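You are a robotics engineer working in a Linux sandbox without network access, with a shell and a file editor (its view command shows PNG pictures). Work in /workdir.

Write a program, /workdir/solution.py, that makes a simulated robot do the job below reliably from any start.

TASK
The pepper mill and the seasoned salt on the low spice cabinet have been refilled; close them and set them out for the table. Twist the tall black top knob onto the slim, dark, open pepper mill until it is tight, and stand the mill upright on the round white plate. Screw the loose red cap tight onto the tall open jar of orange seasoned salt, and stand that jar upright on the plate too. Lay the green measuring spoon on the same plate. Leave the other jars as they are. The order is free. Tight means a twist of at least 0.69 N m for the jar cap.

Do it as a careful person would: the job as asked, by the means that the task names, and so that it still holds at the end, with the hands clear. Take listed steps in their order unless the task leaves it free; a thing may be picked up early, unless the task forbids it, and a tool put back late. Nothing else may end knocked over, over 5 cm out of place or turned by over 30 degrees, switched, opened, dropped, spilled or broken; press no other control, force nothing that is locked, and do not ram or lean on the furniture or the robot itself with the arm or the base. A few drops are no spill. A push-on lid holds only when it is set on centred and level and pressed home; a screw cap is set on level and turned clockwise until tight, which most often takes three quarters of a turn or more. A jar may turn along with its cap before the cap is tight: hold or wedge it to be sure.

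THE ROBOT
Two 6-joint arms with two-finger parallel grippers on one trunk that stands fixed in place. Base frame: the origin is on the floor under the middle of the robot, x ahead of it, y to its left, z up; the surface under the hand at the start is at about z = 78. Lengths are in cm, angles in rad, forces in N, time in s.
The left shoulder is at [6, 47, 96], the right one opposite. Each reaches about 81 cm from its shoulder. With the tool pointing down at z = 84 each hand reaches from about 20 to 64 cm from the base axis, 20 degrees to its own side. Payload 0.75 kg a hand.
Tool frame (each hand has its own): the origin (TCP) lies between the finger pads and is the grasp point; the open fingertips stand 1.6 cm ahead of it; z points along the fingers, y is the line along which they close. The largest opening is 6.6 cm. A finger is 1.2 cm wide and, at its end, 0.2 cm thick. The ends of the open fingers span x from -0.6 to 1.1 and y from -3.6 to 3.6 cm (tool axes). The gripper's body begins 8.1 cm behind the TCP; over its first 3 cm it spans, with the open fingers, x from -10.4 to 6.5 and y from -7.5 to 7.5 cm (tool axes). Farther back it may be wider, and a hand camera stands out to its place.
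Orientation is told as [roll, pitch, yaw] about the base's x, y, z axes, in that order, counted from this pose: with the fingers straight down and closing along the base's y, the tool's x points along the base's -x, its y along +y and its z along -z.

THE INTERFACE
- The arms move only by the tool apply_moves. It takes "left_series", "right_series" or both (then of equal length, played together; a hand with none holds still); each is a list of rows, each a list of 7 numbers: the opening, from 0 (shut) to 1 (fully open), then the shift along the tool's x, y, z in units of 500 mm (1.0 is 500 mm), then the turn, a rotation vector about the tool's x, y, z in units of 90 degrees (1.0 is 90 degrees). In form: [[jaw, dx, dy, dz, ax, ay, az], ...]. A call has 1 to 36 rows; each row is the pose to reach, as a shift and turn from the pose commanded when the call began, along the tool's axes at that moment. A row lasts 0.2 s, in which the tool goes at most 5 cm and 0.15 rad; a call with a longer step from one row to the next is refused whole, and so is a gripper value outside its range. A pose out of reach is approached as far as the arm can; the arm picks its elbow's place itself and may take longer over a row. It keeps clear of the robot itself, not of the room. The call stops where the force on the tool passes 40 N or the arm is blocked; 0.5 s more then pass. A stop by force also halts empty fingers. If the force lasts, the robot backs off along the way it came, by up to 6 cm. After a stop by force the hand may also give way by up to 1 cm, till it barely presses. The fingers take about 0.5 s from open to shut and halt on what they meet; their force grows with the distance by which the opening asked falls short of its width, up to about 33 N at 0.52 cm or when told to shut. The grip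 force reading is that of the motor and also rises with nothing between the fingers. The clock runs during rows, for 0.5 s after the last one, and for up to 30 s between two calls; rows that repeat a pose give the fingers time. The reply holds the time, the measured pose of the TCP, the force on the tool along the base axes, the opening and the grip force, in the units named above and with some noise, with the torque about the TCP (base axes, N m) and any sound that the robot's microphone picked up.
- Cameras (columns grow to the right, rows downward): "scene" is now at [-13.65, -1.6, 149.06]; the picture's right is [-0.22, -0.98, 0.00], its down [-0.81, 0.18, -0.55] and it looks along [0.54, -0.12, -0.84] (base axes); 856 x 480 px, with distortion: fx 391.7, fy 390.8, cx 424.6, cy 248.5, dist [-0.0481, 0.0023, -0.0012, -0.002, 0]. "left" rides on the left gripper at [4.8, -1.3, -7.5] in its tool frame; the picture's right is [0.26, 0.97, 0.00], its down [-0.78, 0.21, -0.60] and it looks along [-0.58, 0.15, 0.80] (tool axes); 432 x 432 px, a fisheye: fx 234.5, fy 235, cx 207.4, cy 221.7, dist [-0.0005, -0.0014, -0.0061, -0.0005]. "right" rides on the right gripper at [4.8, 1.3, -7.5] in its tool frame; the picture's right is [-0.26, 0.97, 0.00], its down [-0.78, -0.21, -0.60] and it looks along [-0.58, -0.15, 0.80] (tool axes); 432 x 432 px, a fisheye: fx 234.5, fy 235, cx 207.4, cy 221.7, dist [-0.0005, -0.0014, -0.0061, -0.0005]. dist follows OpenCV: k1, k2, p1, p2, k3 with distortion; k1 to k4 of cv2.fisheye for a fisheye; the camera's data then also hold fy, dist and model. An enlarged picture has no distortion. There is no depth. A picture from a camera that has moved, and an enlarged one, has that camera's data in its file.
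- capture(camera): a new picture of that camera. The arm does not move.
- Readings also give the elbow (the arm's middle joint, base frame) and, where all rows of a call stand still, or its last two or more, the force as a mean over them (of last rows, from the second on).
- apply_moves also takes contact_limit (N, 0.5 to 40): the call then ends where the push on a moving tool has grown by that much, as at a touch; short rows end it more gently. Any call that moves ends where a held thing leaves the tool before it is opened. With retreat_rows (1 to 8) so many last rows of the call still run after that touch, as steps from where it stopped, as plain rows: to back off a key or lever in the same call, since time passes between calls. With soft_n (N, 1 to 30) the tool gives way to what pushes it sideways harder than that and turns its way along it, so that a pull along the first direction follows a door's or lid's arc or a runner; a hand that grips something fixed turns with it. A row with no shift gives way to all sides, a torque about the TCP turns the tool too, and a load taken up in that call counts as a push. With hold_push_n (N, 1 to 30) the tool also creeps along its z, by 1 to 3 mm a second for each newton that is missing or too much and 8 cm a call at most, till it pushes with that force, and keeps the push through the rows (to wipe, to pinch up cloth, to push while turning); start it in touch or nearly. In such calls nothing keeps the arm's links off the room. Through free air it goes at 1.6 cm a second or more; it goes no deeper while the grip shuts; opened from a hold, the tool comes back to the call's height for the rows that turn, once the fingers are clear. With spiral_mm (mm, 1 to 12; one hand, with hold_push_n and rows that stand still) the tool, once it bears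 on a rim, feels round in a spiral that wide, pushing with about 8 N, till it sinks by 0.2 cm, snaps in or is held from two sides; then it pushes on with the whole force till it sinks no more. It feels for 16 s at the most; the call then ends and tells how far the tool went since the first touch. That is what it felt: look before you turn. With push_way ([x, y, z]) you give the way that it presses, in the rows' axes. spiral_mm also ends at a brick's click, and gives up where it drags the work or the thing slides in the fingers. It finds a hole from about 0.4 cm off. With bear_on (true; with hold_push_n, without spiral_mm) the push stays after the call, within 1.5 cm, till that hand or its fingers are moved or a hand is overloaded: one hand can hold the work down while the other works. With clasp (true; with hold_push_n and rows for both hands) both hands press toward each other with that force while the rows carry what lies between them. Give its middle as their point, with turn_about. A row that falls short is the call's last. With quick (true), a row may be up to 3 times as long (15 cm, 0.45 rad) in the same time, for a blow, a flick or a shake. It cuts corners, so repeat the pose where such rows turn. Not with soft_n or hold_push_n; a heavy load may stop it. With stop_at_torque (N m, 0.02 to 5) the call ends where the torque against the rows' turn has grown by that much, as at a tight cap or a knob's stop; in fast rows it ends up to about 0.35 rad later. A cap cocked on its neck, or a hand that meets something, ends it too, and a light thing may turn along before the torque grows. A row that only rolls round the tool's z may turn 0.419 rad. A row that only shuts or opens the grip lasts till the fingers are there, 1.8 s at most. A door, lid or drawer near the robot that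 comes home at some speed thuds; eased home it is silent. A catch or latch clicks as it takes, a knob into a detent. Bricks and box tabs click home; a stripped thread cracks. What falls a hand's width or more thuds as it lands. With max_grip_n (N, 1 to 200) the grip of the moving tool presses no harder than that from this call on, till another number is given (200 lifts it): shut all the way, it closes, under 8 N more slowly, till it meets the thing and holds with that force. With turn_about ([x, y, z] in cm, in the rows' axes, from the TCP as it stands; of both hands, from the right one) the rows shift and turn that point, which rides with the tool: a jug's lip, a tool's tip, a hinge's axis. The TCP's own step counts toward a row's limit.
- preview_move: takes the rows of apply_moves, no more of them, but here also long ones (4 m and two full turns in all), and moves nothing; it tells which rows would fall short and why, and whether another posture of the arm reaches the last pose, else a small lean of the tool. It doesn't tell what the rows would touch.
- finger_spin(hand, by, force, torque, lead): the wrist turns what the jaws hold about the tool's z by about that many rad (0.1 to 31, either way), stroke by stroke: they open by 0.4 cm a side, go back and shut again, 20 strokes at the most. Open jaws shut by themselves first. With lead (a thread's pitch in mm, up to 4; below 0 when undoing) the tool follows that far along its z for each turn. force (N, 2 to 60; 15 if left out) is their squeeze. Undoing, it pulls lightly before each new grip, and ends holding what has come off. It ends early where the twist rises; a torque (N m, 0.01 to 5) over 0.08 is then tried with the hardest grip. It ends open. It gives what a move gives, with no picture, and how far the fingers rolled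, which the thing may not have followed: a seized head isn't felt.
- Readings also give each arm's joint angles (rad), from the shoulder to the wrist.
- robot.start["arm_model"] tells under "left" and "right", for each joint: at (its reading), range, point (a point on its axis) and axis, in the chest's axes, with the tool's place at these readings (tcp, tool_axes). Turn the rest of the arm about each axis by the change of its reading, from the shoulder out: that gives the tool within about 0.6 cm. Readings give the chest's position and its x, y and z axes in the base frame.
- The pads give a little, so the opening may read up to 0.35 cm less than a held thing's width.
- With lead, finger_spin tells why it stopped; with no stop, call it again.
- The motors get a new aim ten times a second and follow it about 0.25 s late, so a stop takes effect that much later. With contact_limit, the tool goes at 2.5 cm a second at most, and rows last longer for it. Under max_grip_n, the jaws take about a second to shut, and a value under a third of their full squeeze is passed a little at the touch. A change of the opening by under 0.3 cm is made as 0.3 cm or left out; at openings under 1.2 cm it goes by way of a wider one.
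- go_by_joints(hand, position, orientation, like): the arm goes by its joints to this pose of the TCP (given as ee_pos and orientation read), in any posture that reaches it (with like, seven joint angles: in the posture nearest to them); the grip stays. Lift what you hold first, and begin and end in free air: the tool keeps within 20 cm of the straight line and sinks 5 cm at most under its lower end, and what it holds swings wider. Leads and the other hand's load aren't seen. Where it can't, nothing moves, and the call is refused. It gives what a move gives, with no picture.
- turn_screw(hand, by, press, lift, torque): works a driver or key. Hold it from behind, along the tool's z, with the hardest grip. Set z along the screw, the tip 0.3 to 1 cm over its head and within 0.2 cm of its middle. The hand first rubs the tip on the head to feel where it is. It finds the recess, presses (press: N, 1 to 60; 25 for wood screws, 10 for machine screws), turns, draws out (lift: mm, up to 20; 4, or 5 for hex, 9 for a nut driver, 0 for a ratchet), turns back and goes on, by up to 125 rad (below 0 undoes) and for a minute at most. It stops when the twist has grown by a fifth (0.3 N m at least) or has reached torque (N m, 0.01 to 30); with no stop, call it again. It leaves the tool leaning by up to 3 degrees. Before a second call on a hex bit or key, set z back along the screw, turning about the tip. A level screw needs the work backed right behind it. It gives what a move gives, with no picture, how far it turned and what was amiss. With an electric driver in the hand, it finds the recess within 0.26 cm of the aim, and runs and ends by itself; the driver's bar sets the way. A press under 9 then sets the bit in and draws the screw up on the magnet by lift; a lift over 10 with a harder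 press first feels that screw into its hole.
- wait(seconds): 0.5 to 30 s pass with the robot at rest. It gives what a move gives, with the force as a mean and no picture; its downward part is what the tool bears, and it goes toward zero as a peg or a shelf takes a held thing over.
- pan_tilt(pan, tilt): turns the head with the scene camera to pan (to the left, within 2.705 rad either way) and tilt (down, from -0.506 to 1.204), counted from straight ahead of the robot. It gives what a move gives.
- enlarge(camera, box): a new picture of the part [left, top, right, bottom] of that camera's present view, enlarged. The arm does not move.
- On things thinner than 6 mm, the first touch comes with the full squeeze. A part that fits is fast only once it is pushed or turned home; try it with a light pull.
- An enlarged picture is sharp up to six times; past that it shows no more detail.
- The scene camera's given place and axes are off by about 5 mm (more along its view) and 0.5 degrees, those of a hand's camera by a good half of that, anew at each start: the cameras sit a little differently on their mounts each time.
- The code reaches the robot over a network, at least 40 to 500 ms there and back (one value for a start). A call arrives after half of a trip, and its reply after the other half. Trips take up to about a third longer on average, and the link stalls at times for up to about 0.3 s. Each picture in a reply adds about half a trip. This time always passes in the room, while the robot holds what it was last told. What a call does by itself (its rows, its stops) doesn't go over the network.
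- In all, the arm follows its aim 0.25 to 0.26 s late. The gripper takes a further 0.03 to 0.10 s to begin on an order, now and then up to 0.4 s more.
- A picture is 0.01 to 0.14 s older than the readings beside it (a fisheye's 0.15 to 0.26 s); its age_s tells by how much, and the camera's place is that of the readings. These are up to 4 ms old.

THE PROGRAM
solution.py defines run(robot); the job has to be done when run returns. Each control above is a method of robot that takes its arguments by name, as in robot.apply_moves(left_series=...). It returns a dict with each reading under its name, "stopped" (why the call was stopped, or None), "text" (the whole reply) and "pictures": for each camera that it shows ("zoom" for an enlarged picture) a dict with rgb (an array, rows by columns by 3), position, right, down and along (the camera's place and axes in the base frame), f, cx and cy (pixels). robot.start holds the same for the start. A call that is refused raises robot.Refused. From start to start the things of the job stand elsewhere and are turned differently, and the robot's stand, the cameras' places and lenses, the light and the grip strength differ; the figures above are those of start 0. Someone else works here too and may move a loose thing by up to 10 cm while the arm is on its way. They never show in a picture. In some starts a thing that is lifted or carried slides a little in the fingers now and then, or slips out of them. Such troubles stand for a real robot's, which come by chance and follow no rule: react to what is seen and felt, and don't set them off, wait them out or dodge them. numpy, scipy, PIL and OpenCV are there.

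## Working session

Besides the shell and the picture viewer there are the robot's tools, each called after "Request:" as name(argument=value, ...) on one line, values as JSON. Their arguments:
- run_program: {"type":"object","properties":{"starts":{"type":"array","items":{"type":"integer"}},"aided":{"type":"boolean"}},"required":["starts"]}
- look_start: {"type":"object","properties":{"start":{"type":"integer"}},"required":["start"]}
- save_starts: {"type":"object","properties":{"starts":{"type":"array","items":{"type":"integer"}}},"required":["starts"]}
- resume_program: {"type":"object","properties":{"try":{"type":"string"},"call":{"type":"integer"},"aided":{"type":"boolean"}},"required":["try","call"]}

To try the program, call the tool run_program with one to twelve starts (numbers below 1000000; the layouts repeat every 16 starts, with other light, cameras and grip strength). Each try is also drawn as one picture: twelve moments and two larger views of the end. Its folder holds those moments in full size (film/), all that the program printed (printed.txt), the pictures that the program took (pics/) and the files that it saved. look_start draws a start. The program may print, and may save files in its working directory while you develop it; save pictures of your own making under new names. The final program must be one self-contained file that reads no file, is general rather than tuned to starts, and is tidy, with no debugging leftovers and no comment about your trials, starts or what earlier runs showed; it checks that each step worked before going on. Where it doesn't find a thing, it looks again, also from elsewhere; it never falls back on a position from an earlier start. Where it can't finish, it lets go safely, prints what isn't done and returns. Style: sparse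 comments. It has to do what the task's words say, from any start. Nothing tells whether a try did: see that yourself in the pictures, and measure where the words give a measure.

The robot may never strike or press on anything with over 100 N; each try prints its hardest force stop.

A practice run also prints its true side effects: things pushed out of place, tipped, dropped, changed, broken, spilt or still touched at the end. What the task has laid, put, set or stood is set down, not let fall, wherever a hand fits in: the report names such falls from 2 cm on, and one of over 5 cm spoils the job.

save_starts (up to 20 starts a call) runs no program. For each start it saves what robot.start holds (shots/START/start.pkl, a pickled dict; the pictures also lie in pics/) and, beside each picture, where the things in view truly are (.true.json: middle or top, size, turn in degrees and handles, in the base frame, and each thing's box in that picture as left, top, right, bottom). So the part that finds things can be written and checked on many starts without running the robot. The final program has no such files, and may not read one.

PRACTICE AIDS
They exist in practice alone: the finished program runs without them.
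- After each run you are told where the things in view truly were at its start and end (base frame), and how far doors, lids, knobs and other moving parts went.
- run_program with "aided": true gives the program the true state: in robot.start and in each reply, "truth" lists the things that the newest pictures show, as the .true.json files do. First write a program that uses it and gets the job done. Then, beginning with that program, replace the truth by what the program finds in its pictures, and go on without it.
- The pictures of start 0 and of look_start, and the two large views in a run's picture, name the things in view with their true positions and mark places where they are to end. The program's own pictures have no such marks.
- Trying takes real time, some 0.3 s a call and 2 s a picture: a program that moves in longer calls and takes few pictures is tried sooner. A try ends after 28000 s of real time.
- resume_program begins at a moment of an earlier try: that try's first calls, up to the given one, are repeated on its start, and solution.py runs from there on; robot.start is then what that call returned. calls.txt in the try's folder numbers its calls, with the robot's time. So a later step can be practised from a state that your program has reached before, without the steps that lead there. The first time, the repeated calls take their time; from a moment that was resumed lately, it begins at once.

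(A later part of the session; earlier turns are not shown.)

View /workdir/dev/m0.png

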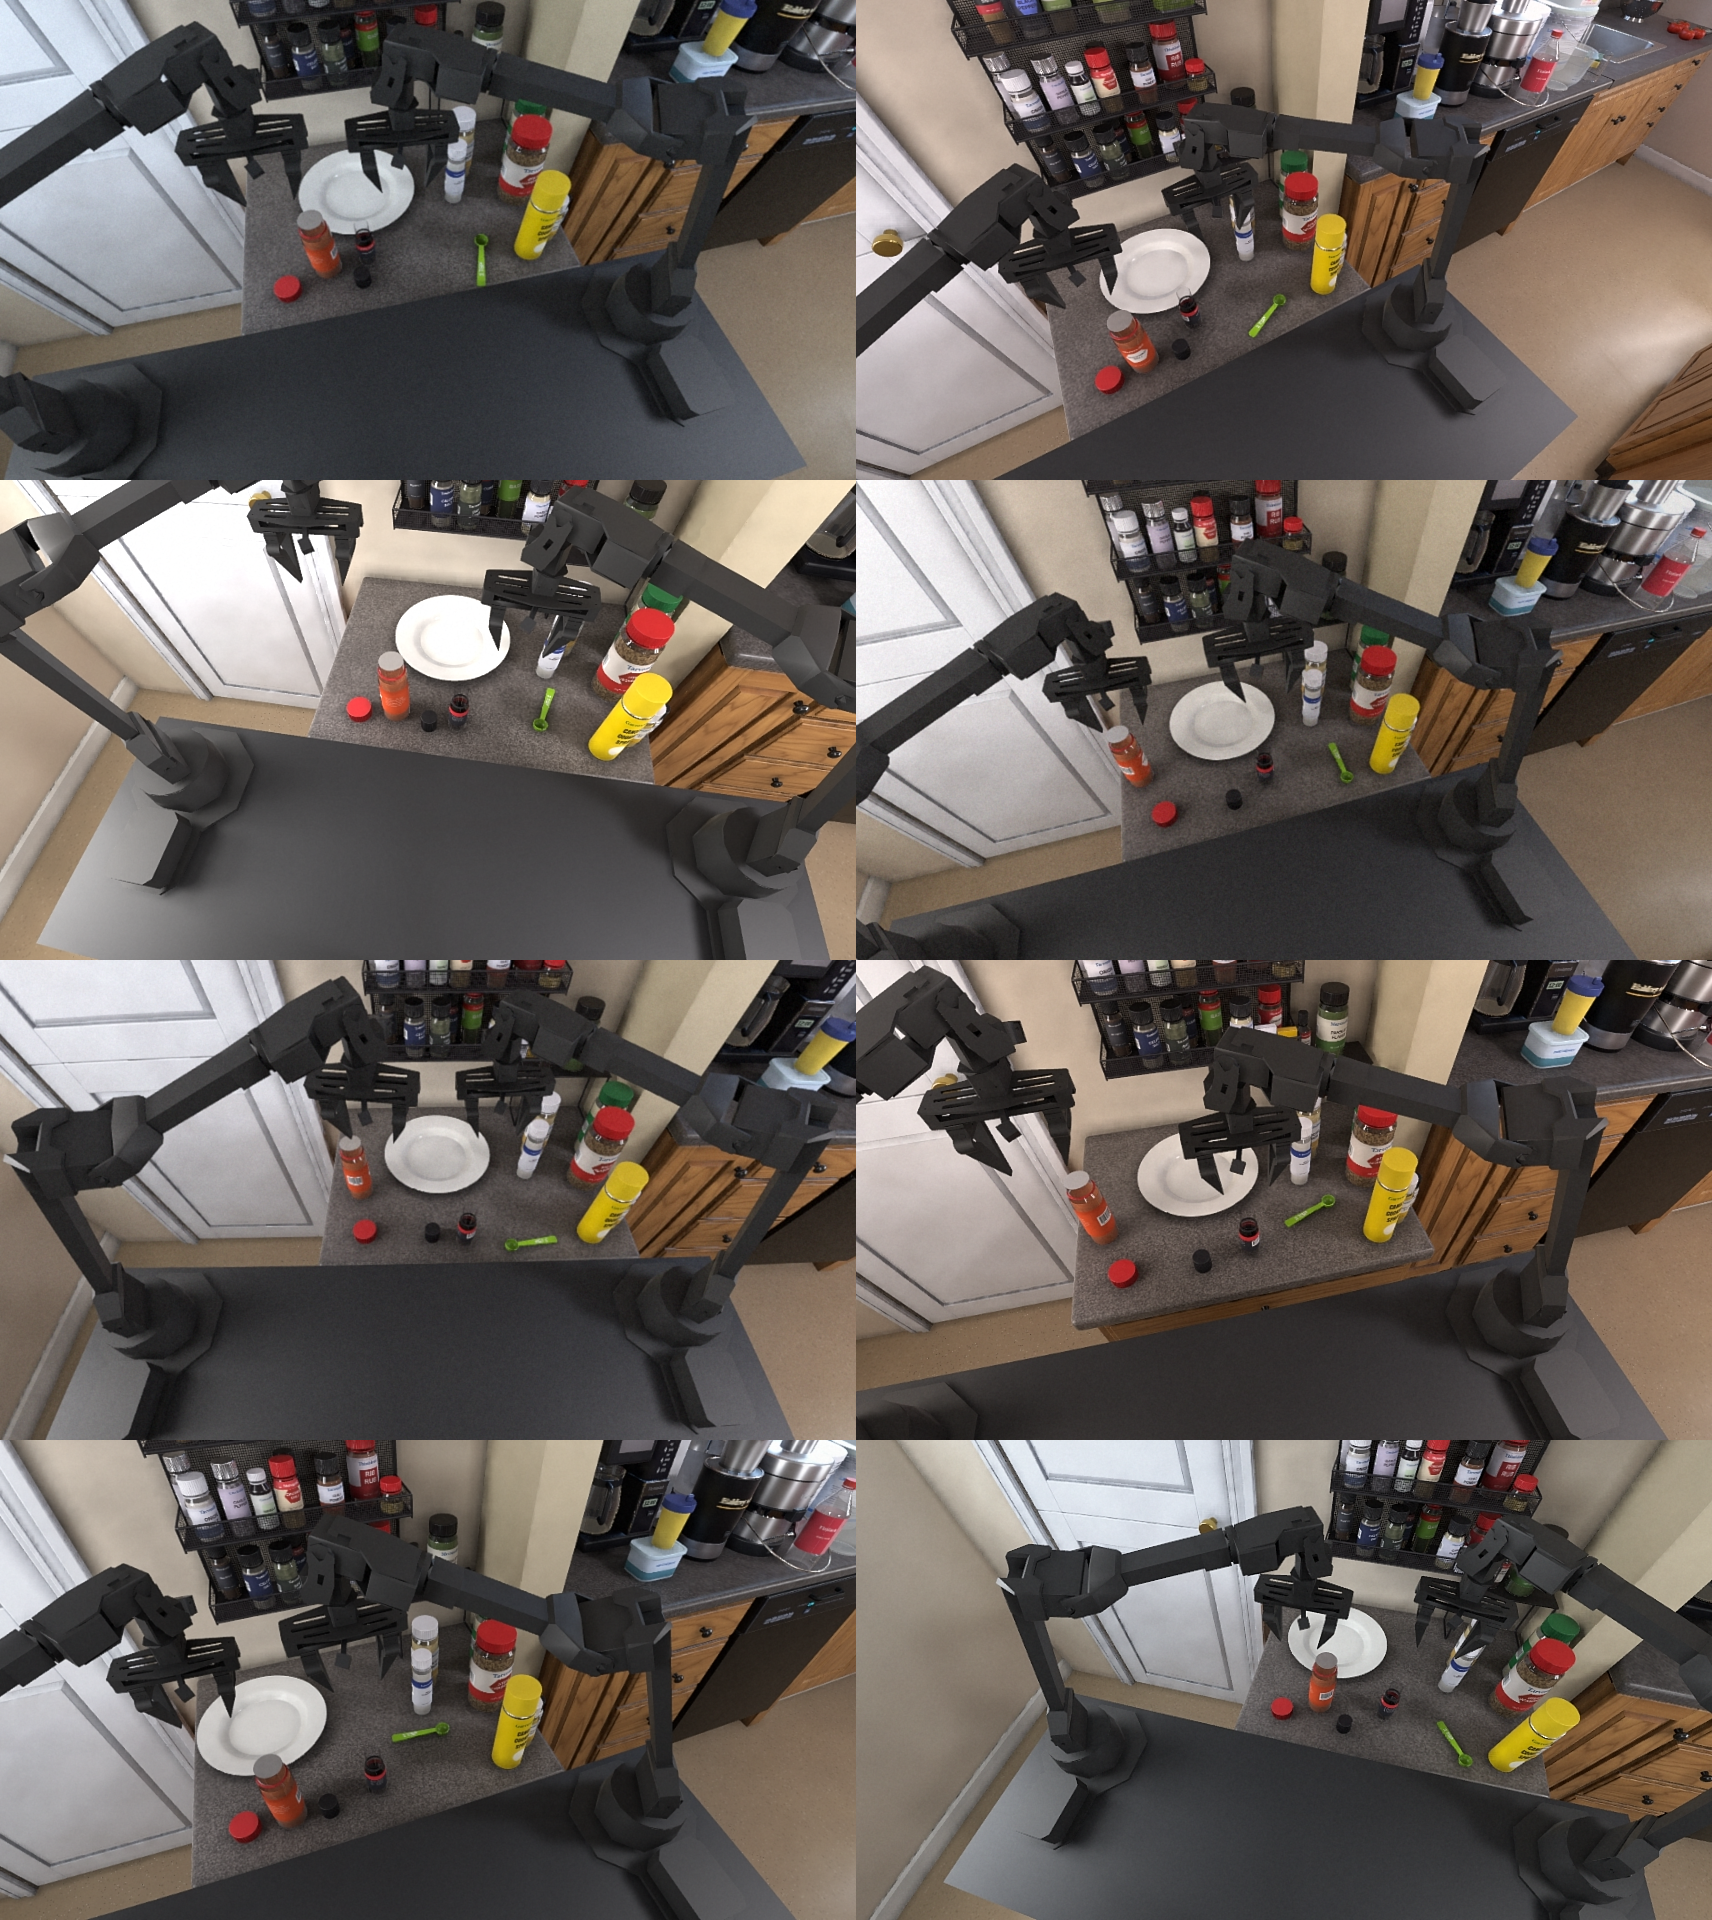

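View /workdir/dev/z.png

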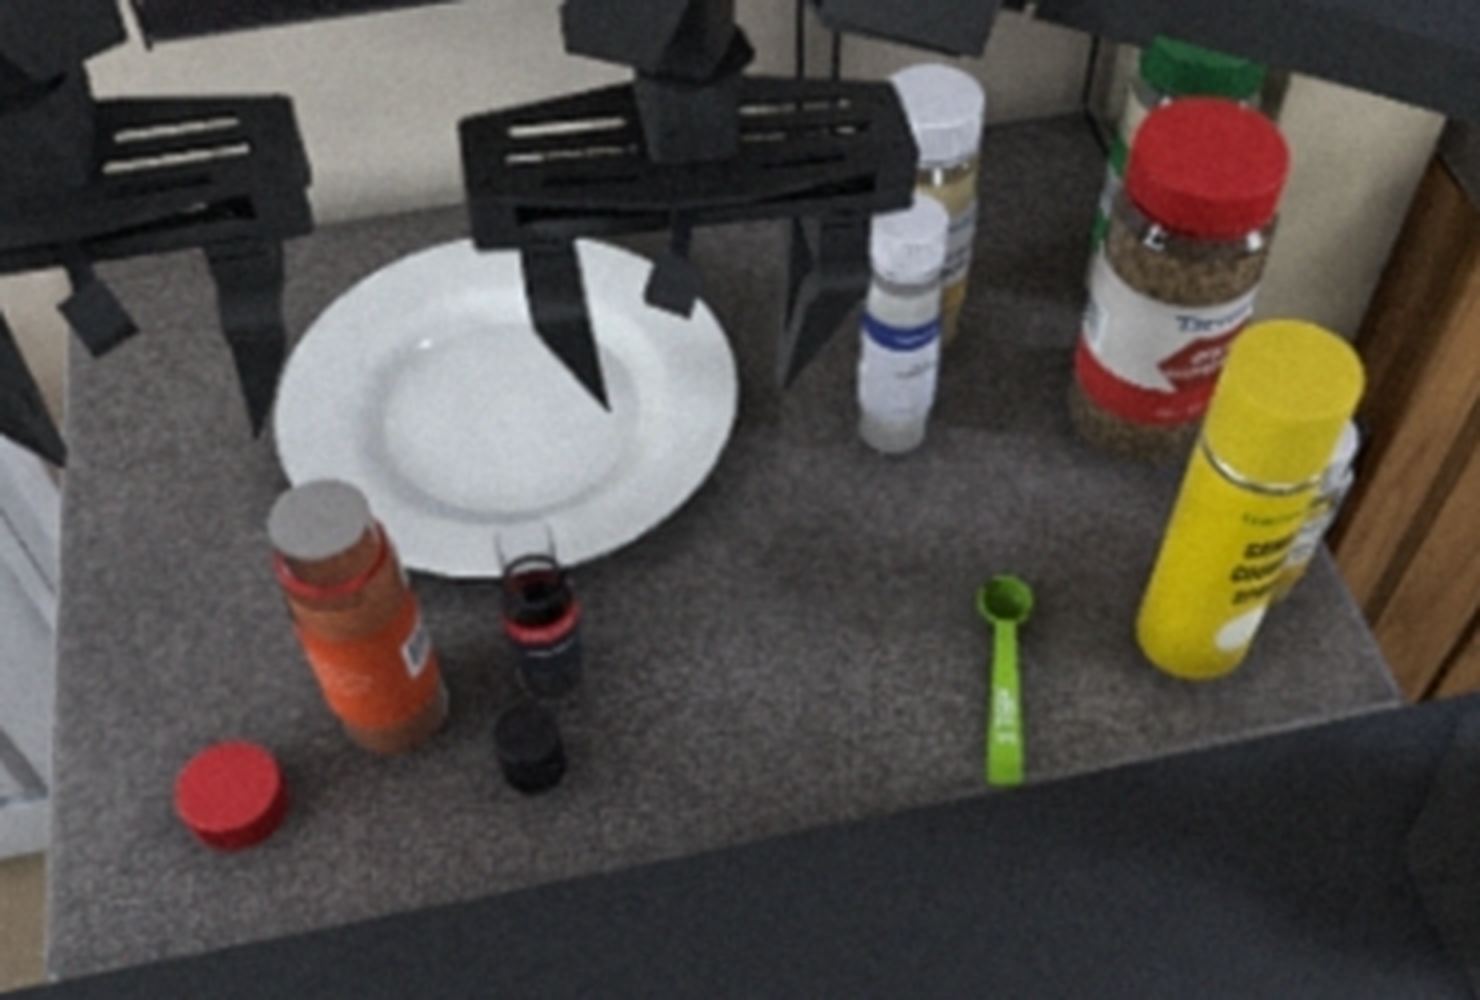

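```bash
cd /workdir; cat > solution.py <<'EOF'
import numpy as np, time, pickle
from scipy.spatial.transform import Rotation as Rot
R0=np.diag([-1.,1,-1])
def pose(r,h):
    return np.array(r[h+'_ee_pos']), Rot.from_euler('xyz',r[h+'_orientation']).as_matrix()@R0
def show(tag,r):
    print('=====',tag, list(r['pictures'].keys()) if 'pictures' in r else None, [k for k in r if k not in ('text','pictures')]); print(r['text'])
def rows(p,R,p1,R1,jaw):
    d=R.T@(np.array(p1)-p); w=Rot.from_matrix(R.T@R1).as_rotvec()
    n=int(max(np.linalg.norm(d)/2.5,np.linalg.norm(w)/0.1))+1
    return [[jaw,*(d*(i+1)/n/50),*(w*(i+1)/n/(np.pi/2))] for i in range(n)]
def run(robot):
    r=robot.start
    print(dir(robot))
    print(r.get('truth'))
    p,R=pose(r,'left'); a=rows(p,R,[25,35,112],R0,1)
    r=robot.apply_moves(left_series=a); show('move',r)
    p,R=pose(r,'right'); a=rows(p,R,[25,-25,114],R0,1)
    r=robot.apply_moves(right_series=a); show('move',r)
    r=robot.wait(seconds=1); show('wait',r)
    r=robot.pan_tilt(pan=0,tilt=0.95); show('pan',r)
    r=robot.capture(camera='scene'); show('cap',r)
    pic=r['pictures']['scene']
    def px(P):
        d=np.array(P)-pic['position']; z=d@pic['along']
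        return pic['cx']+pic['f']*(d@pic['right'])/z, pic['cy']+pic['f']*(d@pic['down'])/z
    for P,s in (([31.8,8.7,87],45),([32.3,0.2,84],35),([28,17,79],25),([27,2,80],25),([26.4,-23.1,78.4],35),([51,0,79],75)):
        u,v=px(P)
        r=robot.enlarge(camera='scene',box=[int(u-s),int(v-s),int(u+s),int(v+s)]); 
        z=r['pictures']['zoom']; print({k:(v if k!='rgb' else v.shape) for k,v in z.items()})
    show('zoom',r)
    r=robot.enlarge(camera='left',box=[100,100,330,330]); 
    z=r['pictures']['zoom']; print({k:(v if k!='rgb' else v.shape) for k,v in z.items()})
    r=robot.capture(camera='right'); show('cap',r)
    r=robot.preview_move(right_series=[[1,0,0.8,0.3,0,0,0]]); show('prev',r)
    r=robot.pan_tilt(pan=0,tilt=0.5);r=robot.capture(camera='scene')
EOF
```

```text
(no output)
```

Request:
run_program(starts=[0], aided=true)

```text
start 0: the program ran to its end; ended at 14 s after 16 calls; force stops 0; side effects: none; picture: runs/002_start0/film.png
truly, at the start (base frame, cm): peppercorns jar middle [32.3, 0.2, 84.2], turned -82.0 degrees; dinner plate middle [51.0, 0.0, 79.2], turned -90.0 degrees; seasoned salt jar middle [31.8, 8.7, 86.4], turned 114.0 degrees; teaspoon measure middle [26.4, -23.1, 78.4], turned -17.0 degrees; jar cap middle [45.0, -22.0, 93.5], turned -72.0 degrees; jar cap middle [27.0, 2.0, 79.8], turned -90.0 degrees; spray cap middle [27.0, -34.0, 97.0], turned -75.0 degrees; jar cap middle [28.0, 17.0, 79.1], turned -90.0 degrees; meat tenderizer jar middle [45.0, -22.0, 86.1], turned -72.0 degrees; cooking spray can middle [27.0, -34.0, 88.0], turned -75.0 degrees; jar cap middle [53.0, -25.4, 94.5], turned -72.0 degrees; jar cap middle [43.0, -36.8, 97.0], turned -72.0 degrees; jar cap middle [30.0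, -38.9, 89.5], turned -72.0 degrees; ranch mix box middle [62.1, -18.4, 103.3], turned -90.0 degrees; minced onion jar middle [53.0, -25.4, 86.6], turned -72.0 degrees; garlic powder jar middle [63.7, -13.8, 105.6], turned -57.0 degrees
truly, at the end (base frame, cm): peppercorns jar middle [32.3, 0.2, 84.2], turned -82.0 degrees; dinner plate middle [51.0, 0.0, 79.2], turned -90.0 degrees; seasoned salt jar middle [31.8, 8.7, 86.4], turned 114.0 degrees; teaspoon measure middle [26.4, -23.1, 78.4], turned -17.0 degrees; spray cap middle [27.0, -34.0, 97.0], turned -75.0 degrees; jar cap middle [43.0, -36.8, 97.0], turned -72.0 degrees; jar cap middle [30.0, -38.9, 89.5], turned -72.0 degrees; jar cap middle [45.0, -22.0, 93.5], turned -72.0 degrees; cooking spray can middle [27.0, -34.0, 88.0], turned -75.0 degrees; popcorn salt jar middle [30.0, -38.9, 84.1], turned -72.0 degrees; jar cap middle [53.0, -25.4, 94.5], turned -72.0 degrees; steak seasoning jar middle [43.0, -36.8, 87.9], turned -72.0 degrees; jar cap middle [33.0, -43.0, 85.7], turned -72.0 degrees; meat tenderizer jar middle [45.0, -22.0, 86.1], turned -72.0 degrees; jar cap middle [53.0, -40.9, 96.5], turned -72.0 degrees; jar cap middle [28.0, 17.0, 79.1], turned -90.0 degrees
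.61]
chest position: [-0.01, -0.0, 96.01]
chest axes: [[1.0, 0.0, 0.0], [0.0, 1.0, 0.0], [0.0, 0.0, 1.0]]
head pan, tilt: [0.0, 0.949]
===== cap ['scene'] ['stopped', 'taken', 'truth']
taken
{'position': array([-13.22,   0.  , 149.35]), 'right': array([ 4.e-04, -1.e+00,  0.e+00]), 'down': array([-8.130e-01, -3.000e-04, -5.823e-01]), 'along': array([ 5.823e-01,  2.000e-04, -8.130e-01]), 'f': 2074.4, 'cx': 664.3, 'cy': 252.5, 'age_s': 0.028, 'rgb': (479, 856, 3)}
{'position': array([-13.22,   0.  , 149.35]), 'right': array([ 4.e-04, -1.e+00,  0.e+00]), 'down': array([-8.130e-01, -3.000e-04, -5.823e-01]), 'along': array([ 5.823e-01,  2.000e-04, -8.130e-01]), 'f': 2670.9, 'cx': 438.4, 'cy': 208.4, 'age_s': 0.036, 'rgb': (479, 856, 3)}
{'position': array([-13.22,   0.  , 149.35]), 'right': array([ 4.e-04, -1.e+00,  0.e+00]), 'down': array([-8.130e-01, -3.000e-04, -5.823e-01]), 'along': array([ 5.823e-01,  2.000e-04, -8.130e-01]), 'f': 3721.9, 'cx': 1214.4, 'cy': -100.4, 'age_s': 0.045, 'rgb': (479, 856, 3)}
{'position': array([-13.22,   0.  , 149.35]), 'right': array([ 4.e-04, -1.e+00,  0.e+00]), 'down': array([-8.130e-01, -3.000e-04, -5.823e-01]), 'along': array([ 5.823e-01,  2.000e-04, -8.130e-01]), 'f': 3735.4, 'cx': 529.0, 'cy': -119.9, 'age_s': 0.03, 'rgb': (479, 856, 3)}
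{'position': array([-13.22,   0.  , 149.35]), 'right': array([ 4.e-04, -1.e+00,  0.e+00]), 'down': array([-8.130e-01, -3.000e-04, -5.823e-01]), 'along': array([ 5.823e-01,  2.000e-04, -8.130e-01]), 'f': 2640.1, 'cx': -329.7, 'cy': -57.8, 'age_s': 0.028, 'rgb': (479, 856, 3)}
{'position': array([-13.22,   0.  , 149.35]), 'right': array([ 4.e-04, -1.e+00,  0.e+00]), 'down': array([-8.130e-01, -3.000e-04, -5.823e-01]), 'along': array([ 5.823e-01,  2.000e-04, -8.130e-01]), 'f': 1241.4, 'cx': 429.3, 'cy': 391.3, 'age_s': 0.036, 'rgb': (479, 856, 3)}
===== zoom ['zoom'] ['stopped', '3.17 times; it has an f, cx and cy of its own', 'truth']
3.17 times; it has an f, cx and cy of its own
{'position': array([ 20.22,  33.76, 119.29]), 'right': array([-0.2565,  0.9665, -0.0042]), 'down': array([0.7785, 0.2092, 0.5917]), 'along': array([ 0.5728,  0.1485, -0.8061]), 'f': 361.6, 'cx': 198.5, 'cy': 231.0, 'age_s': 0.247, 'rgb': (432, 432, 3)}
===== cap ['right'] ['stopped', 'taken', 'truth']
taken
===== prev [] ['stopped', 'right hand would fall short', 'truth']
right hand would fall short: row 1 (row 1: the arm is stretched; short by 12.2 cm and 0.0 rad; no clear posture reaches the last pose from here)
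```

```bash
cd /workdir; ls -R runs | head -80; cat runs/002_start0/calls.txt | cut -c1-250; cut -c1-400 runs/002_start0/printed.txt | head -90
```

```text
runs:
002_start0

runs/002_start0:
calls.txt
film
film.png
pics
printed.txt
solution.py

runs/002_start0/film:
00_0s.png
01_0s.png
02_5s.png
03_5s.png
04_9s.png
05_9s.png
06_14s.png
07_14s.png
08_14s.png
09_14s.png
10_14s.png
11_14s.png

runs/002_start0/pics:
000_left.json
000_left.png
000_right.json
000_right.png
000_scene.json
000_scene.png
006_scene.json
006_scene.png
007_zoom.json
007_zoom.png
008_zoom.json
008_zoom.png
009_zoom.json
009_zoom.png
010_zoom.json
010_zoom.png
011_zoom.json
011_zoom.png
012_zoom.json
012_zoom.png
013_zoom.json
013_zoom.png
014_right.json
014_right.png
018_scene.json
018_scene.png
1 2.7 s apply_moves
2 5.2 s apply_moves
3 6.9 s wait
4 8.3 s pan_tilt
5 8.6 s capture
6 9.0 s enlarge
7 9.4 s enlarge
8 9.8 s enlarge
9 10.2 s enlarge
10 10.6 s enlarge
11 11.1 s enlarge
12 11.4 s enlarge
13 11.9 s capture
14 12.3 s preview_move
15 13.8 s pan_tilt
16 14.1 s capture
['Refused', '__class__', '__copy__', '__deepcopy__', '__delattr__', '__dict__', '__dir__', '__doc__', '__eq__', '__firstlineno__', '__format__', '__ge__', '__getattr__', '__getattribute__', '__getstate__', '__gt__', '__hash__', '__init__', '__init_subclass__', '__le__', '__lt__', '__module__', '__ne__', '__new__', '__reduce__', '__reduce_ex__', '__repr__', '__setattr__', '__sizeof__', '__static_at
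[{'name': 'peppercorns jar', 'centre': [32.3, 0.2, 84.2], 'size': [3.7, 3.7, 12.4], 'yaw': -82.0, 'tilt': 0, 'foot_top_z': [78.0, 90.4]}, {'name': 'dinner plate', 'centre': [51.0, 0.0, 79.2], 'size': [27.0, 26.6, 2.5], 'yaw': -90.0, 'tilt': 0, 'foot_top_z': [78.0, 80.5]}, {'name': 'seasoned salt jar', 'centre': [31.8, 8.7, 86.4], 'size': [5.6, 5.5, 16.8], 'yaw': 114.0, 'tilt': 0, 'foot_top_z': [78
===== move [] ['stopped', 't', 'left_ee_pos', 'left_orientation', 'left_force', 'left_ft_torque', 'left_opening', 'left_grasp_force', 'left_joint angles', 'left_elbow', 'right_ee_pos', 'right_orientation', 'right_force', 'right_ft_torque', 'right_opening', 'right_grasp_force', 'right_joint angles', 'right_elbow', "left joints allow a turn about the tool's z of", 'chest position', 'chest axes', 'he
t: 2.7
left_ee_pos: [25.15, 34.77, 111.83]
left_orientation: [-0.005, 0.004, 0.002]
left_force: [9.0, -5.9, 6.7]
left_ft_torque: [-0.11, -0.36, 0.09]
left_opening: 6.6
left_grasp_force: 0.0
left_joint angles: [0.562, -0.415, 0.0, 1.787, 0.007, 1.772, 0.565]
left_elbow: [0.4, 50.6, 125.8]
right_ee_pos: [27.86, -8.16, 105.43]
right_orientation: [-0.012, 0.003, 0.002]
right_force: [-2.7, -7.1, -3.8]
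right_ft_torque: [0.37, -0.09, 0.05]
right_opening: 6.6
right_grasp_force: 0.1
right_joint angles: [1.059, 0.314, 0.0, 1.166, -0.002, 1.674, 1.058]
right_elbow: [13.31, -34.0, 122.7]
left joints allow a turn about the tool's z of: [3.491, -2.443]
chest position: [-0.01, -0.0, 96.01]
chest axes: [[1.0, 0.0, 0.0], [0.0, 1.0, 0.0], [0.0, 0.0, 1.0]]
head pan, tilt: [-0.223, 0.99]
===== move [] ['stopped', 't', 'left_ee_pos', 'left_orientation', 'left_force', 'left_ft_torque', 'left_opening', 'left_grasp_force', 'left_joint angles', 'left_elbow', 'right_ee_pos', 'right_orientation', 'right_force', 'right_ft_torque', 'right_opening', 'right_grasp_force', 'right_joint angles', 'right_elbow', "right joints allow a turn about the tool's z of", 'chest position', 'chest axes', 'h
t: 5.2
left_ee_pos: [25.12, 34.95, 111.82]
left_orientation: [-0.007, 0.003, 0.0]
left_force: [6.7, -5.9, 5.6]
left_ft_torque: [-0.04, -0.16, 0.04]
left_opening: 6.6
left_grasp_force: 0.0
left_joint angles: [0.555, -0.421, 0.0, 1.791, 0.007, 1.772, 0.557]
left_elbow: [0.19, 50.59, 125.79]
right_ee_pos: [25.19, -24.7, 113.62]
right_orientation: [-0.005, 0.005, 0.002]
right_force: [8.0, 11.9, 9.0]
right_ft_torque: [0.06, -0.16, -0.09]
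right_opening: 6.6
right_grasp_force: 0.0
right_joint angles: [0.859, -0.183, 0.0, 1.517, 0.002, 1.815, 0.857]
right_elbow: [6.29, -46.69, 126.61]
right joints allow a turn about the tool's z of: [2.094, -3.84]
chest position: [-0.01, -0.0, 96.01]
chest axes: [[1.0, 0.0, 0.0], [0.0, 1.0, 0.0], [0.0, 0.0, 1.0]]
head pan, tilt: [-0.223, 0.99]
===== wait [] ['stopped', 't', 'left_ee_pos', 'left_orientation', 'left_force', 'left_mean force', 'left_ft_torque', 'left_opening', 'left_grasp_force', 'left_joint angles', 'left_elbow', 'right_ee_pos', 'right_orientation', 'right_force', 'right_mean force', 'right_ft_torque', 'right_opening', 'right_grasp_force', 'right_joint angles', 'right_elbow', 'chest position', 'chest axes', 'head pan, til
t: 6.9
left_ee_pos: [25.1, 34.96, 111.8]
left_orientation: [-0.007, 0.003, 0.0]
left_force: [6.5, -5.7, 5.3]
left_mean force: [6.91, -5.81, 5.21]
left_ft_torque: [-0.02, -0.12, 0.03]
left_opening: 6.6
left_grasp_force: 0.1
left_joint angles: [0.555, -0.421, 0.0, 1.791, 0.009, 1.772, 0.557]
left_elbow: [0.19, 50.59, 125.79]
right_ee_pos: [25.14, -24.82, 113.64]
right_orientation: [-0.005, 0.005, 0.002]
right_force: [8.7, 10.7, 7.1]
right_mean force: [8.52, 11.3, 8.27]
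right_ft_torque: [-0.06, -0.07, -0.05]
right_opening: 6.6
right_grasp_force: 0.2
right_joint angles: [0.857, -0.187, 0.0, 1.522, 0.002, 1.815, 0.855]
right_elbow: [6.18, -46.79, 126.61]
chest position: [-0.01, -0.0, 96.01]
chest axes: [[1.0, 0.0, 0.0], [0.0, 1.0, 0.0], [0.0, 0.0, 1.0]]
head pan, tilt: [-0.223, 0.99]
===== pan [] ['stopped', 't', 'left_ee_pos', 'left_orientation', 'left_force', 'left_ft_torque', 'left_opening', 'left_grasp_force', 'left_joint angles', 'left_elbow', 'right_ee_pos', 'right_orientation', 'right_force', 'right_ft_torque', 'right_opening', 'right_grasp_force', 'right_joint angles', 'right_elbow', 'chest position', 'chest axes', 'head pan, tilt', 'truth']
t: 8.3
left_ee_pos: [25.08, 34.98, 111.79]
left_orientation: [-0.007, 0.003, 0.0]
left_force: [5.9, -4.9, 4.6]
left_ft_torque: [0.01, -0.15, 0.03]
left_opening: 6.6
left_grasp_force: 0.1
left_joint angles: [0.555, -0.422, 0.0, 1.792, 0.009, 1.772, 0.557]
left_elbow: [0.19, 50.59, 125.79]
right_ee_pos: [25.13, -24.84, 113.63]
right_orientation: [-0.005, 0.007, 0.002]
right_force: [7.6, 10.3, 6.9]
right_ft_torque: [-0.05, -0.07, -0.06]
right_opening: 6.6
right_grasp_force: 0.1
right_joint angles: [0.857, -0.187, 0.0, 1.522, 0.002, 1.815, 0.855]
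right_elbow: [6.18, -46.79, 126.61]
chest position: [-0.01, -0.0, 96.01]
chest axes: [[1.0, 0.0, 0.0], [0.0, 1.0, 0.0], [0.0, 0.0, 1.0]]
head pan, tilt: [0.0, 0.949]
```

View /workdir/runs/002_start0/film.png

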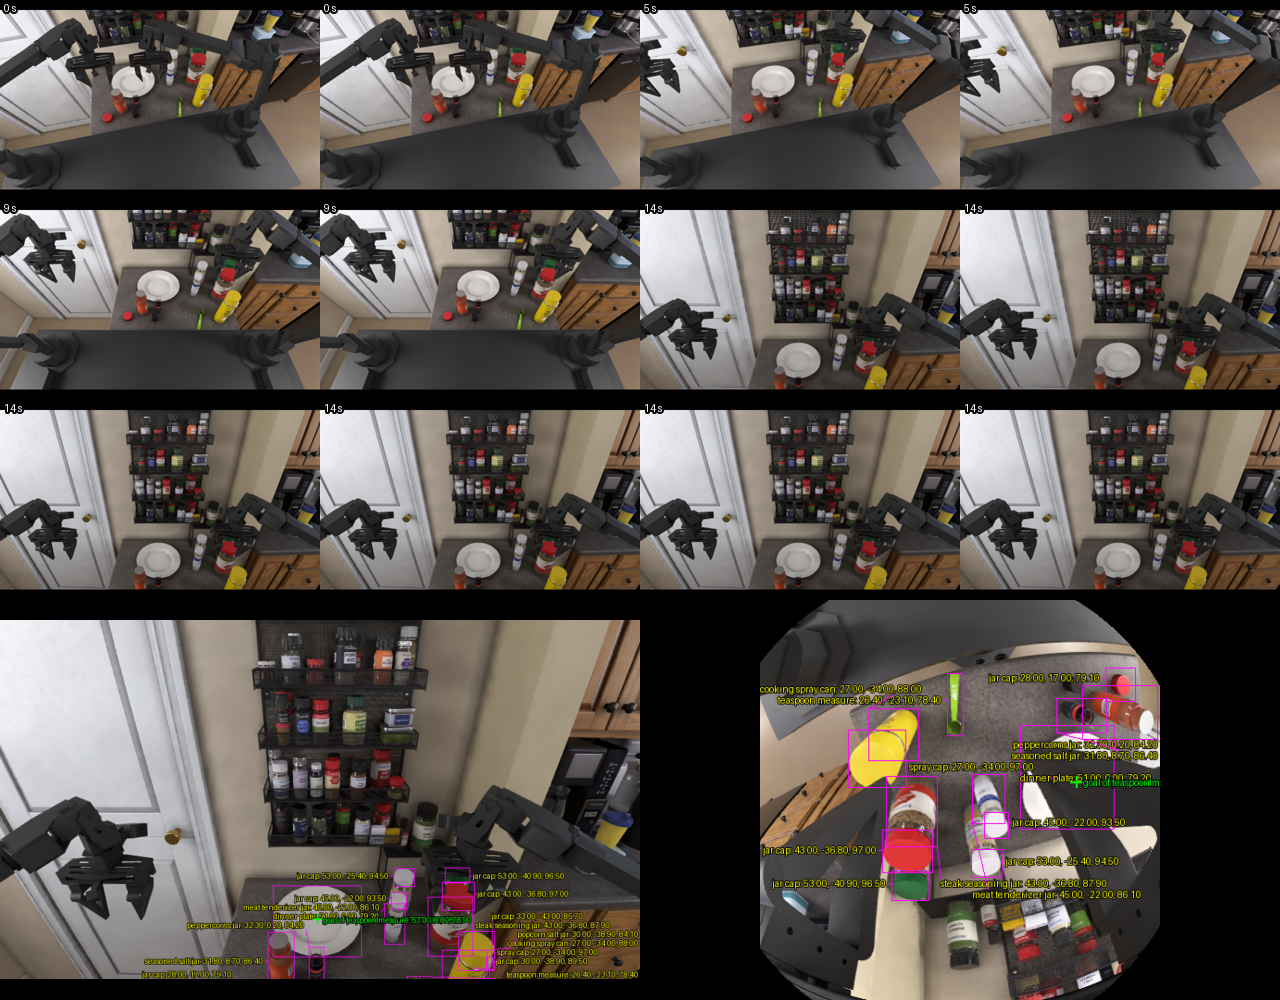

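```bash
cd /workdir; python3 -c "
from PIL import Image
W=Image.new('RGB',(856*2,480*3))
for i in range(6):
    W.paste(Image.open(f'runs/002_start0/pics/{7+i:03d}_zoom.png'),((i%2)*856,(i//2)*480))
W.save('dev/z.png')
"
```

```text
(no output)
```

View /workdir/dev/z.png

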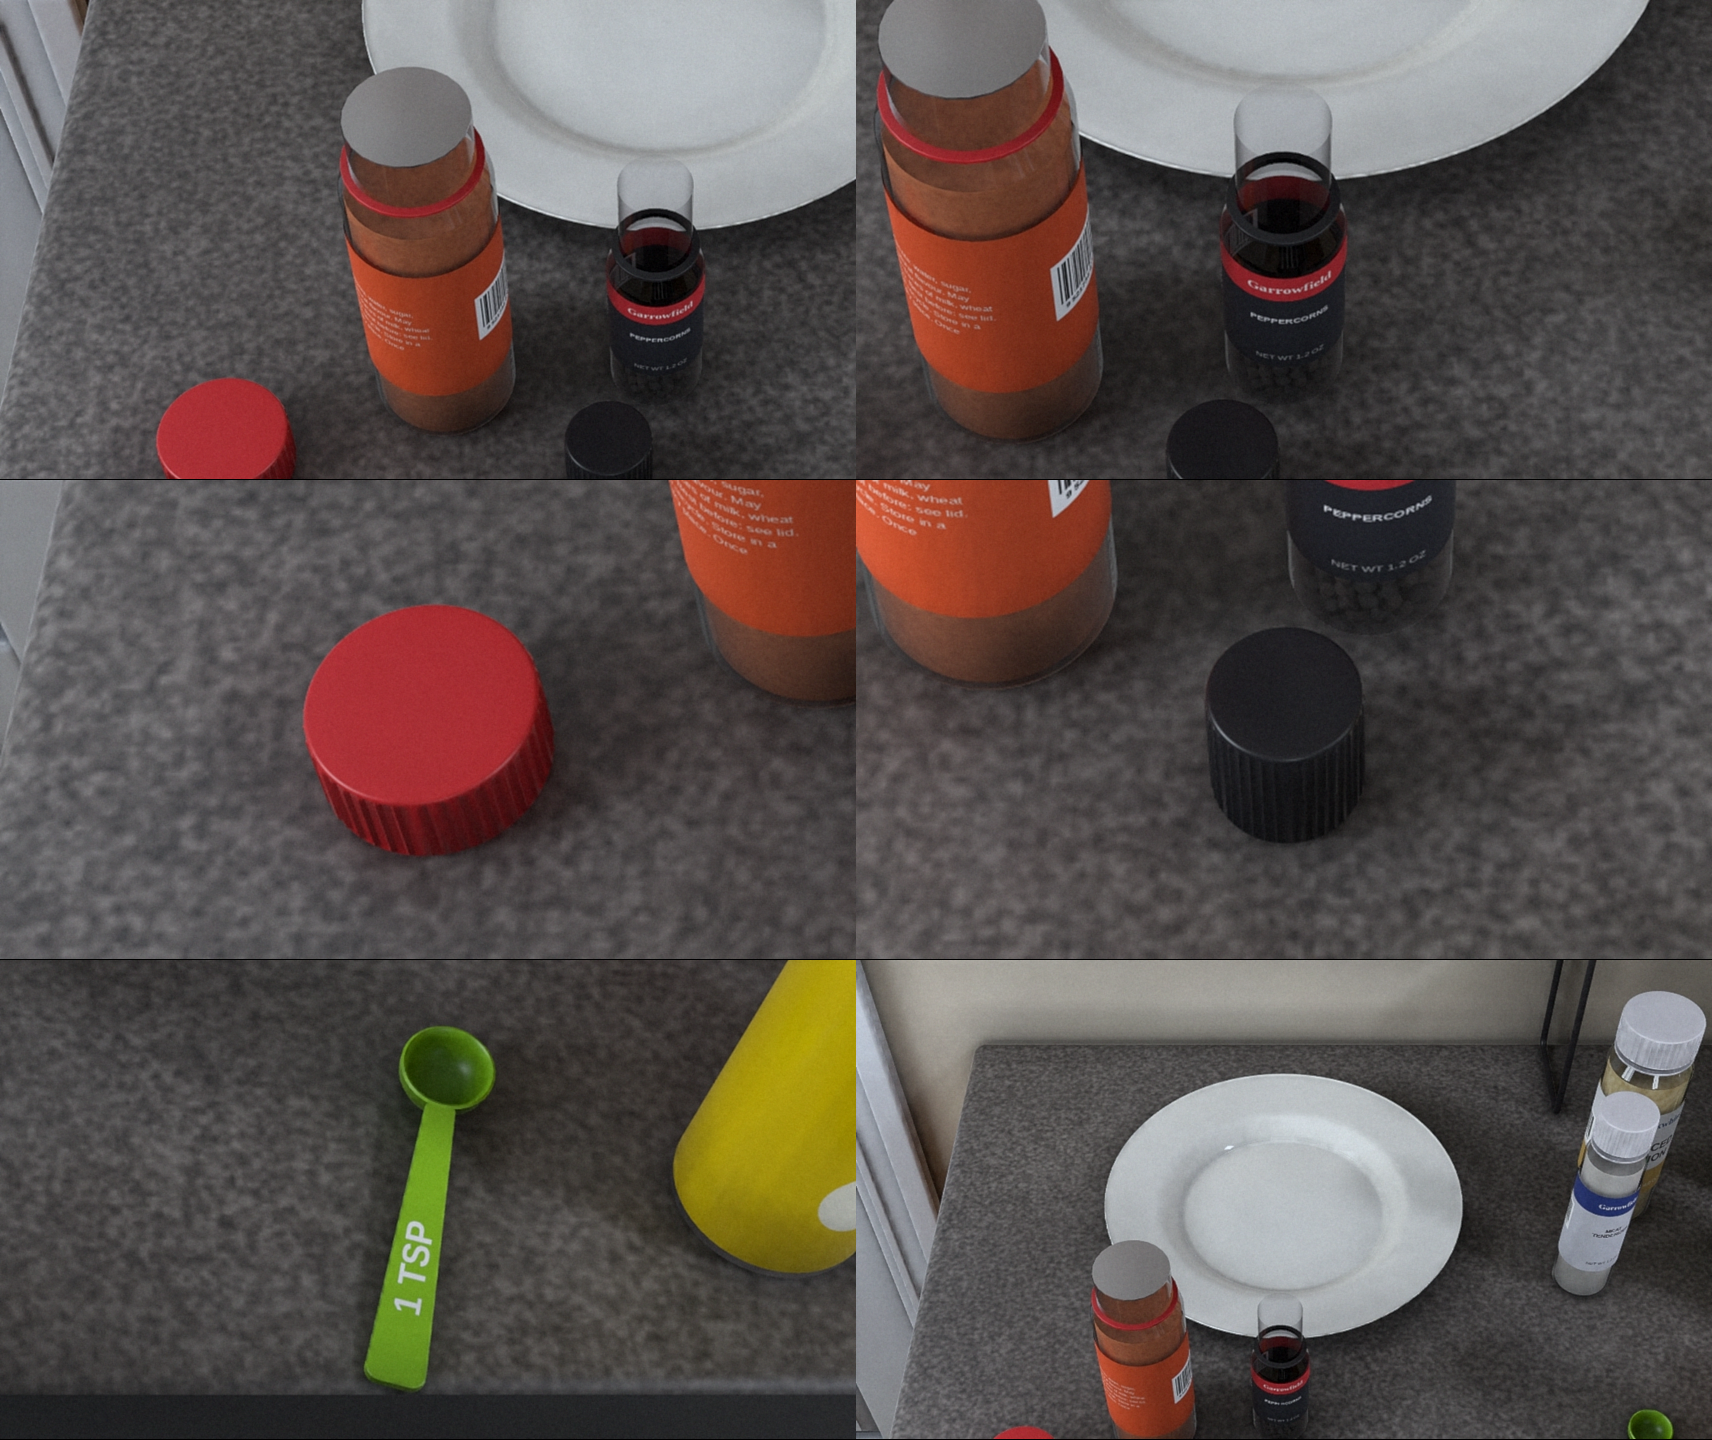

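```bash
cd /workdir; cat > dev/lib0.py <<'EOF'
import numpy as np, time, pickle, cv2
from scipy.spatial.transform import Rotation as Rot
R0=np.diag([-1.,1,-1])
def rot(v): return Rot.from_rotvec(np.asarray(v,float)).as_matrix()
def rvec(R): return Rot.from_matrix(R).as_rotvec()
def frame(yaw,pitch=np.pi/2,roll=0.):
    """tool pointing along heading yaw, pitched down by pitch; -x of the tool up/ahead"""
    return rot([0,0,yaw])@rot([0,pitch-np.pi/2,0])@R0@rot([0,0,roll])
class Bot:
    def __init__(s,robot):
        s.robot=robot; s.r=dict(robot.start); s.jaw={'left':1.,'right':1.}; s.log=[]
    def call(s,name,**kw):
        r=getattr(s.robot,name)(**kw)
        if 'left_ee_pos' in r: s.r=r
        return r
    def pose(s,h):
        return np.array(s.r[h+'_ee_pos']), Rot.from_euler('xyz',s.r[h+'_orientation']).as_matrix()@R0
    def move(s,h,p1,R1=None,step=2.5,turn=0.12,jaw=None,hold=2,**kw):
        if jaw is not None: s.jaw[h]=jaw
        while True:
            p,R=s.pose(h)
            if R1 is None: R1=R
            d=R.T@(np.array(p1)-p); w=rvec(R.T@R1)
            n=int(max(np.linalg.norm(d)/step,np.linalg.norm(w)/turn))+1
            rows=[[s.jaw[h],*(d*(i+1)/n/50),*(w*(i+1)/n/(np.pi/2))] for i in range(n)][:33]
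            rows+=[rows[-1]]*hold
            r=s.call('apply_moves',**{h+'_series':rows},**kw)
            if r['stopped']: print('STOP',r['stopped'])
            if n<=33 or r['stopped']: return r
    def shot(s,cam,tag=''):
        r=s.call('capture',camera=cam); p=r['pictures'][cam]
        s.log.append(dict(tag=tag,cam=cam,pic=p,r={k:v for k,v in s.r.items() if k!='pictures'},truth=r.get('truth')))
        return p
    def zoom(s,pic,P,half,tag=''):
        d=np.array(P)-pic['position']; z=d@pic['along']
        u,v=pic['cx']+pic['f']*(d@pic['right'])/z, pic['cy']+pic['f']*(d@pic['down'])/z
        r=s.call('enlarge',camera='scene',box=[int(u-half*1.78),int(v-half),int(u+half*1.78),int(v+half)]); p=r['pictures']['zoom']
        s.log.append(dict(tag=tag,cam='zoom',pic=p,r={k:v for k,v in s.r.items() if k!='pictures'},truth=r.get('truth')))
        return p
    def save(s): pickle.dump(s.log,open('log.pkl','wb'))
EOF
cat > dev/e1.py <<'EOF'
def run(robot):
    b=Bot(robot); D=np.radians
    b.move('left',[22,40,112],R0); b.move('right',[20,-32,114],R0)
    b.call('pan_tilt',pan=0,tilt=0.95)
    sc=b.shot('scene'); b.zoom(sc,[38,-4,78],95,'map'); b.zoom(sc,[33,8,78],60,'mapL');  b.zoom(sc,[33,-12,78],60,'mapR')
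    for h,sg in (('left',1),('right',-1)):
        for P,yaw,pitch,roll in (([28,10,104],0,90,0),([28,10,104],0,90,45),([28,10,104],0,90,90),([28,10,104],0,90,45),([28,10,104],0,90,0),([28,10,104],0,90,-45),
                  ([30,0,102],0,90,0),([36,14,102],0,90,0),([26,20,106],0,90,0),([32,6,106],-55,65,90),([34,4,106],-55,50,150),([36,2,108],-55,25,165),([42,-8,108],-55,25,165),([34,4,106],-55,50,150),([32,6,106],-55,65,90),([28,10,104],0,90,0)):
            b.move(h,[P[0],P[1]*sg,P[2]],frame(D(yaw*sg),D(pitch),D(roll*sg)),hold=3)
            b.shot(h,'cal')
            print(h,b.r[h+'_ee_pos'],b.r[h+'_orientation'],b.r[h+'_joint angles'],b.r[h+'_force'],b.r[h+'_ft_torque'])
        b.move(h,[22,36*sg,114],R0)
    b.save()
EOF
cat dev/lib0.py dev/e1.py > solution.py
```

```text
(no output)
```

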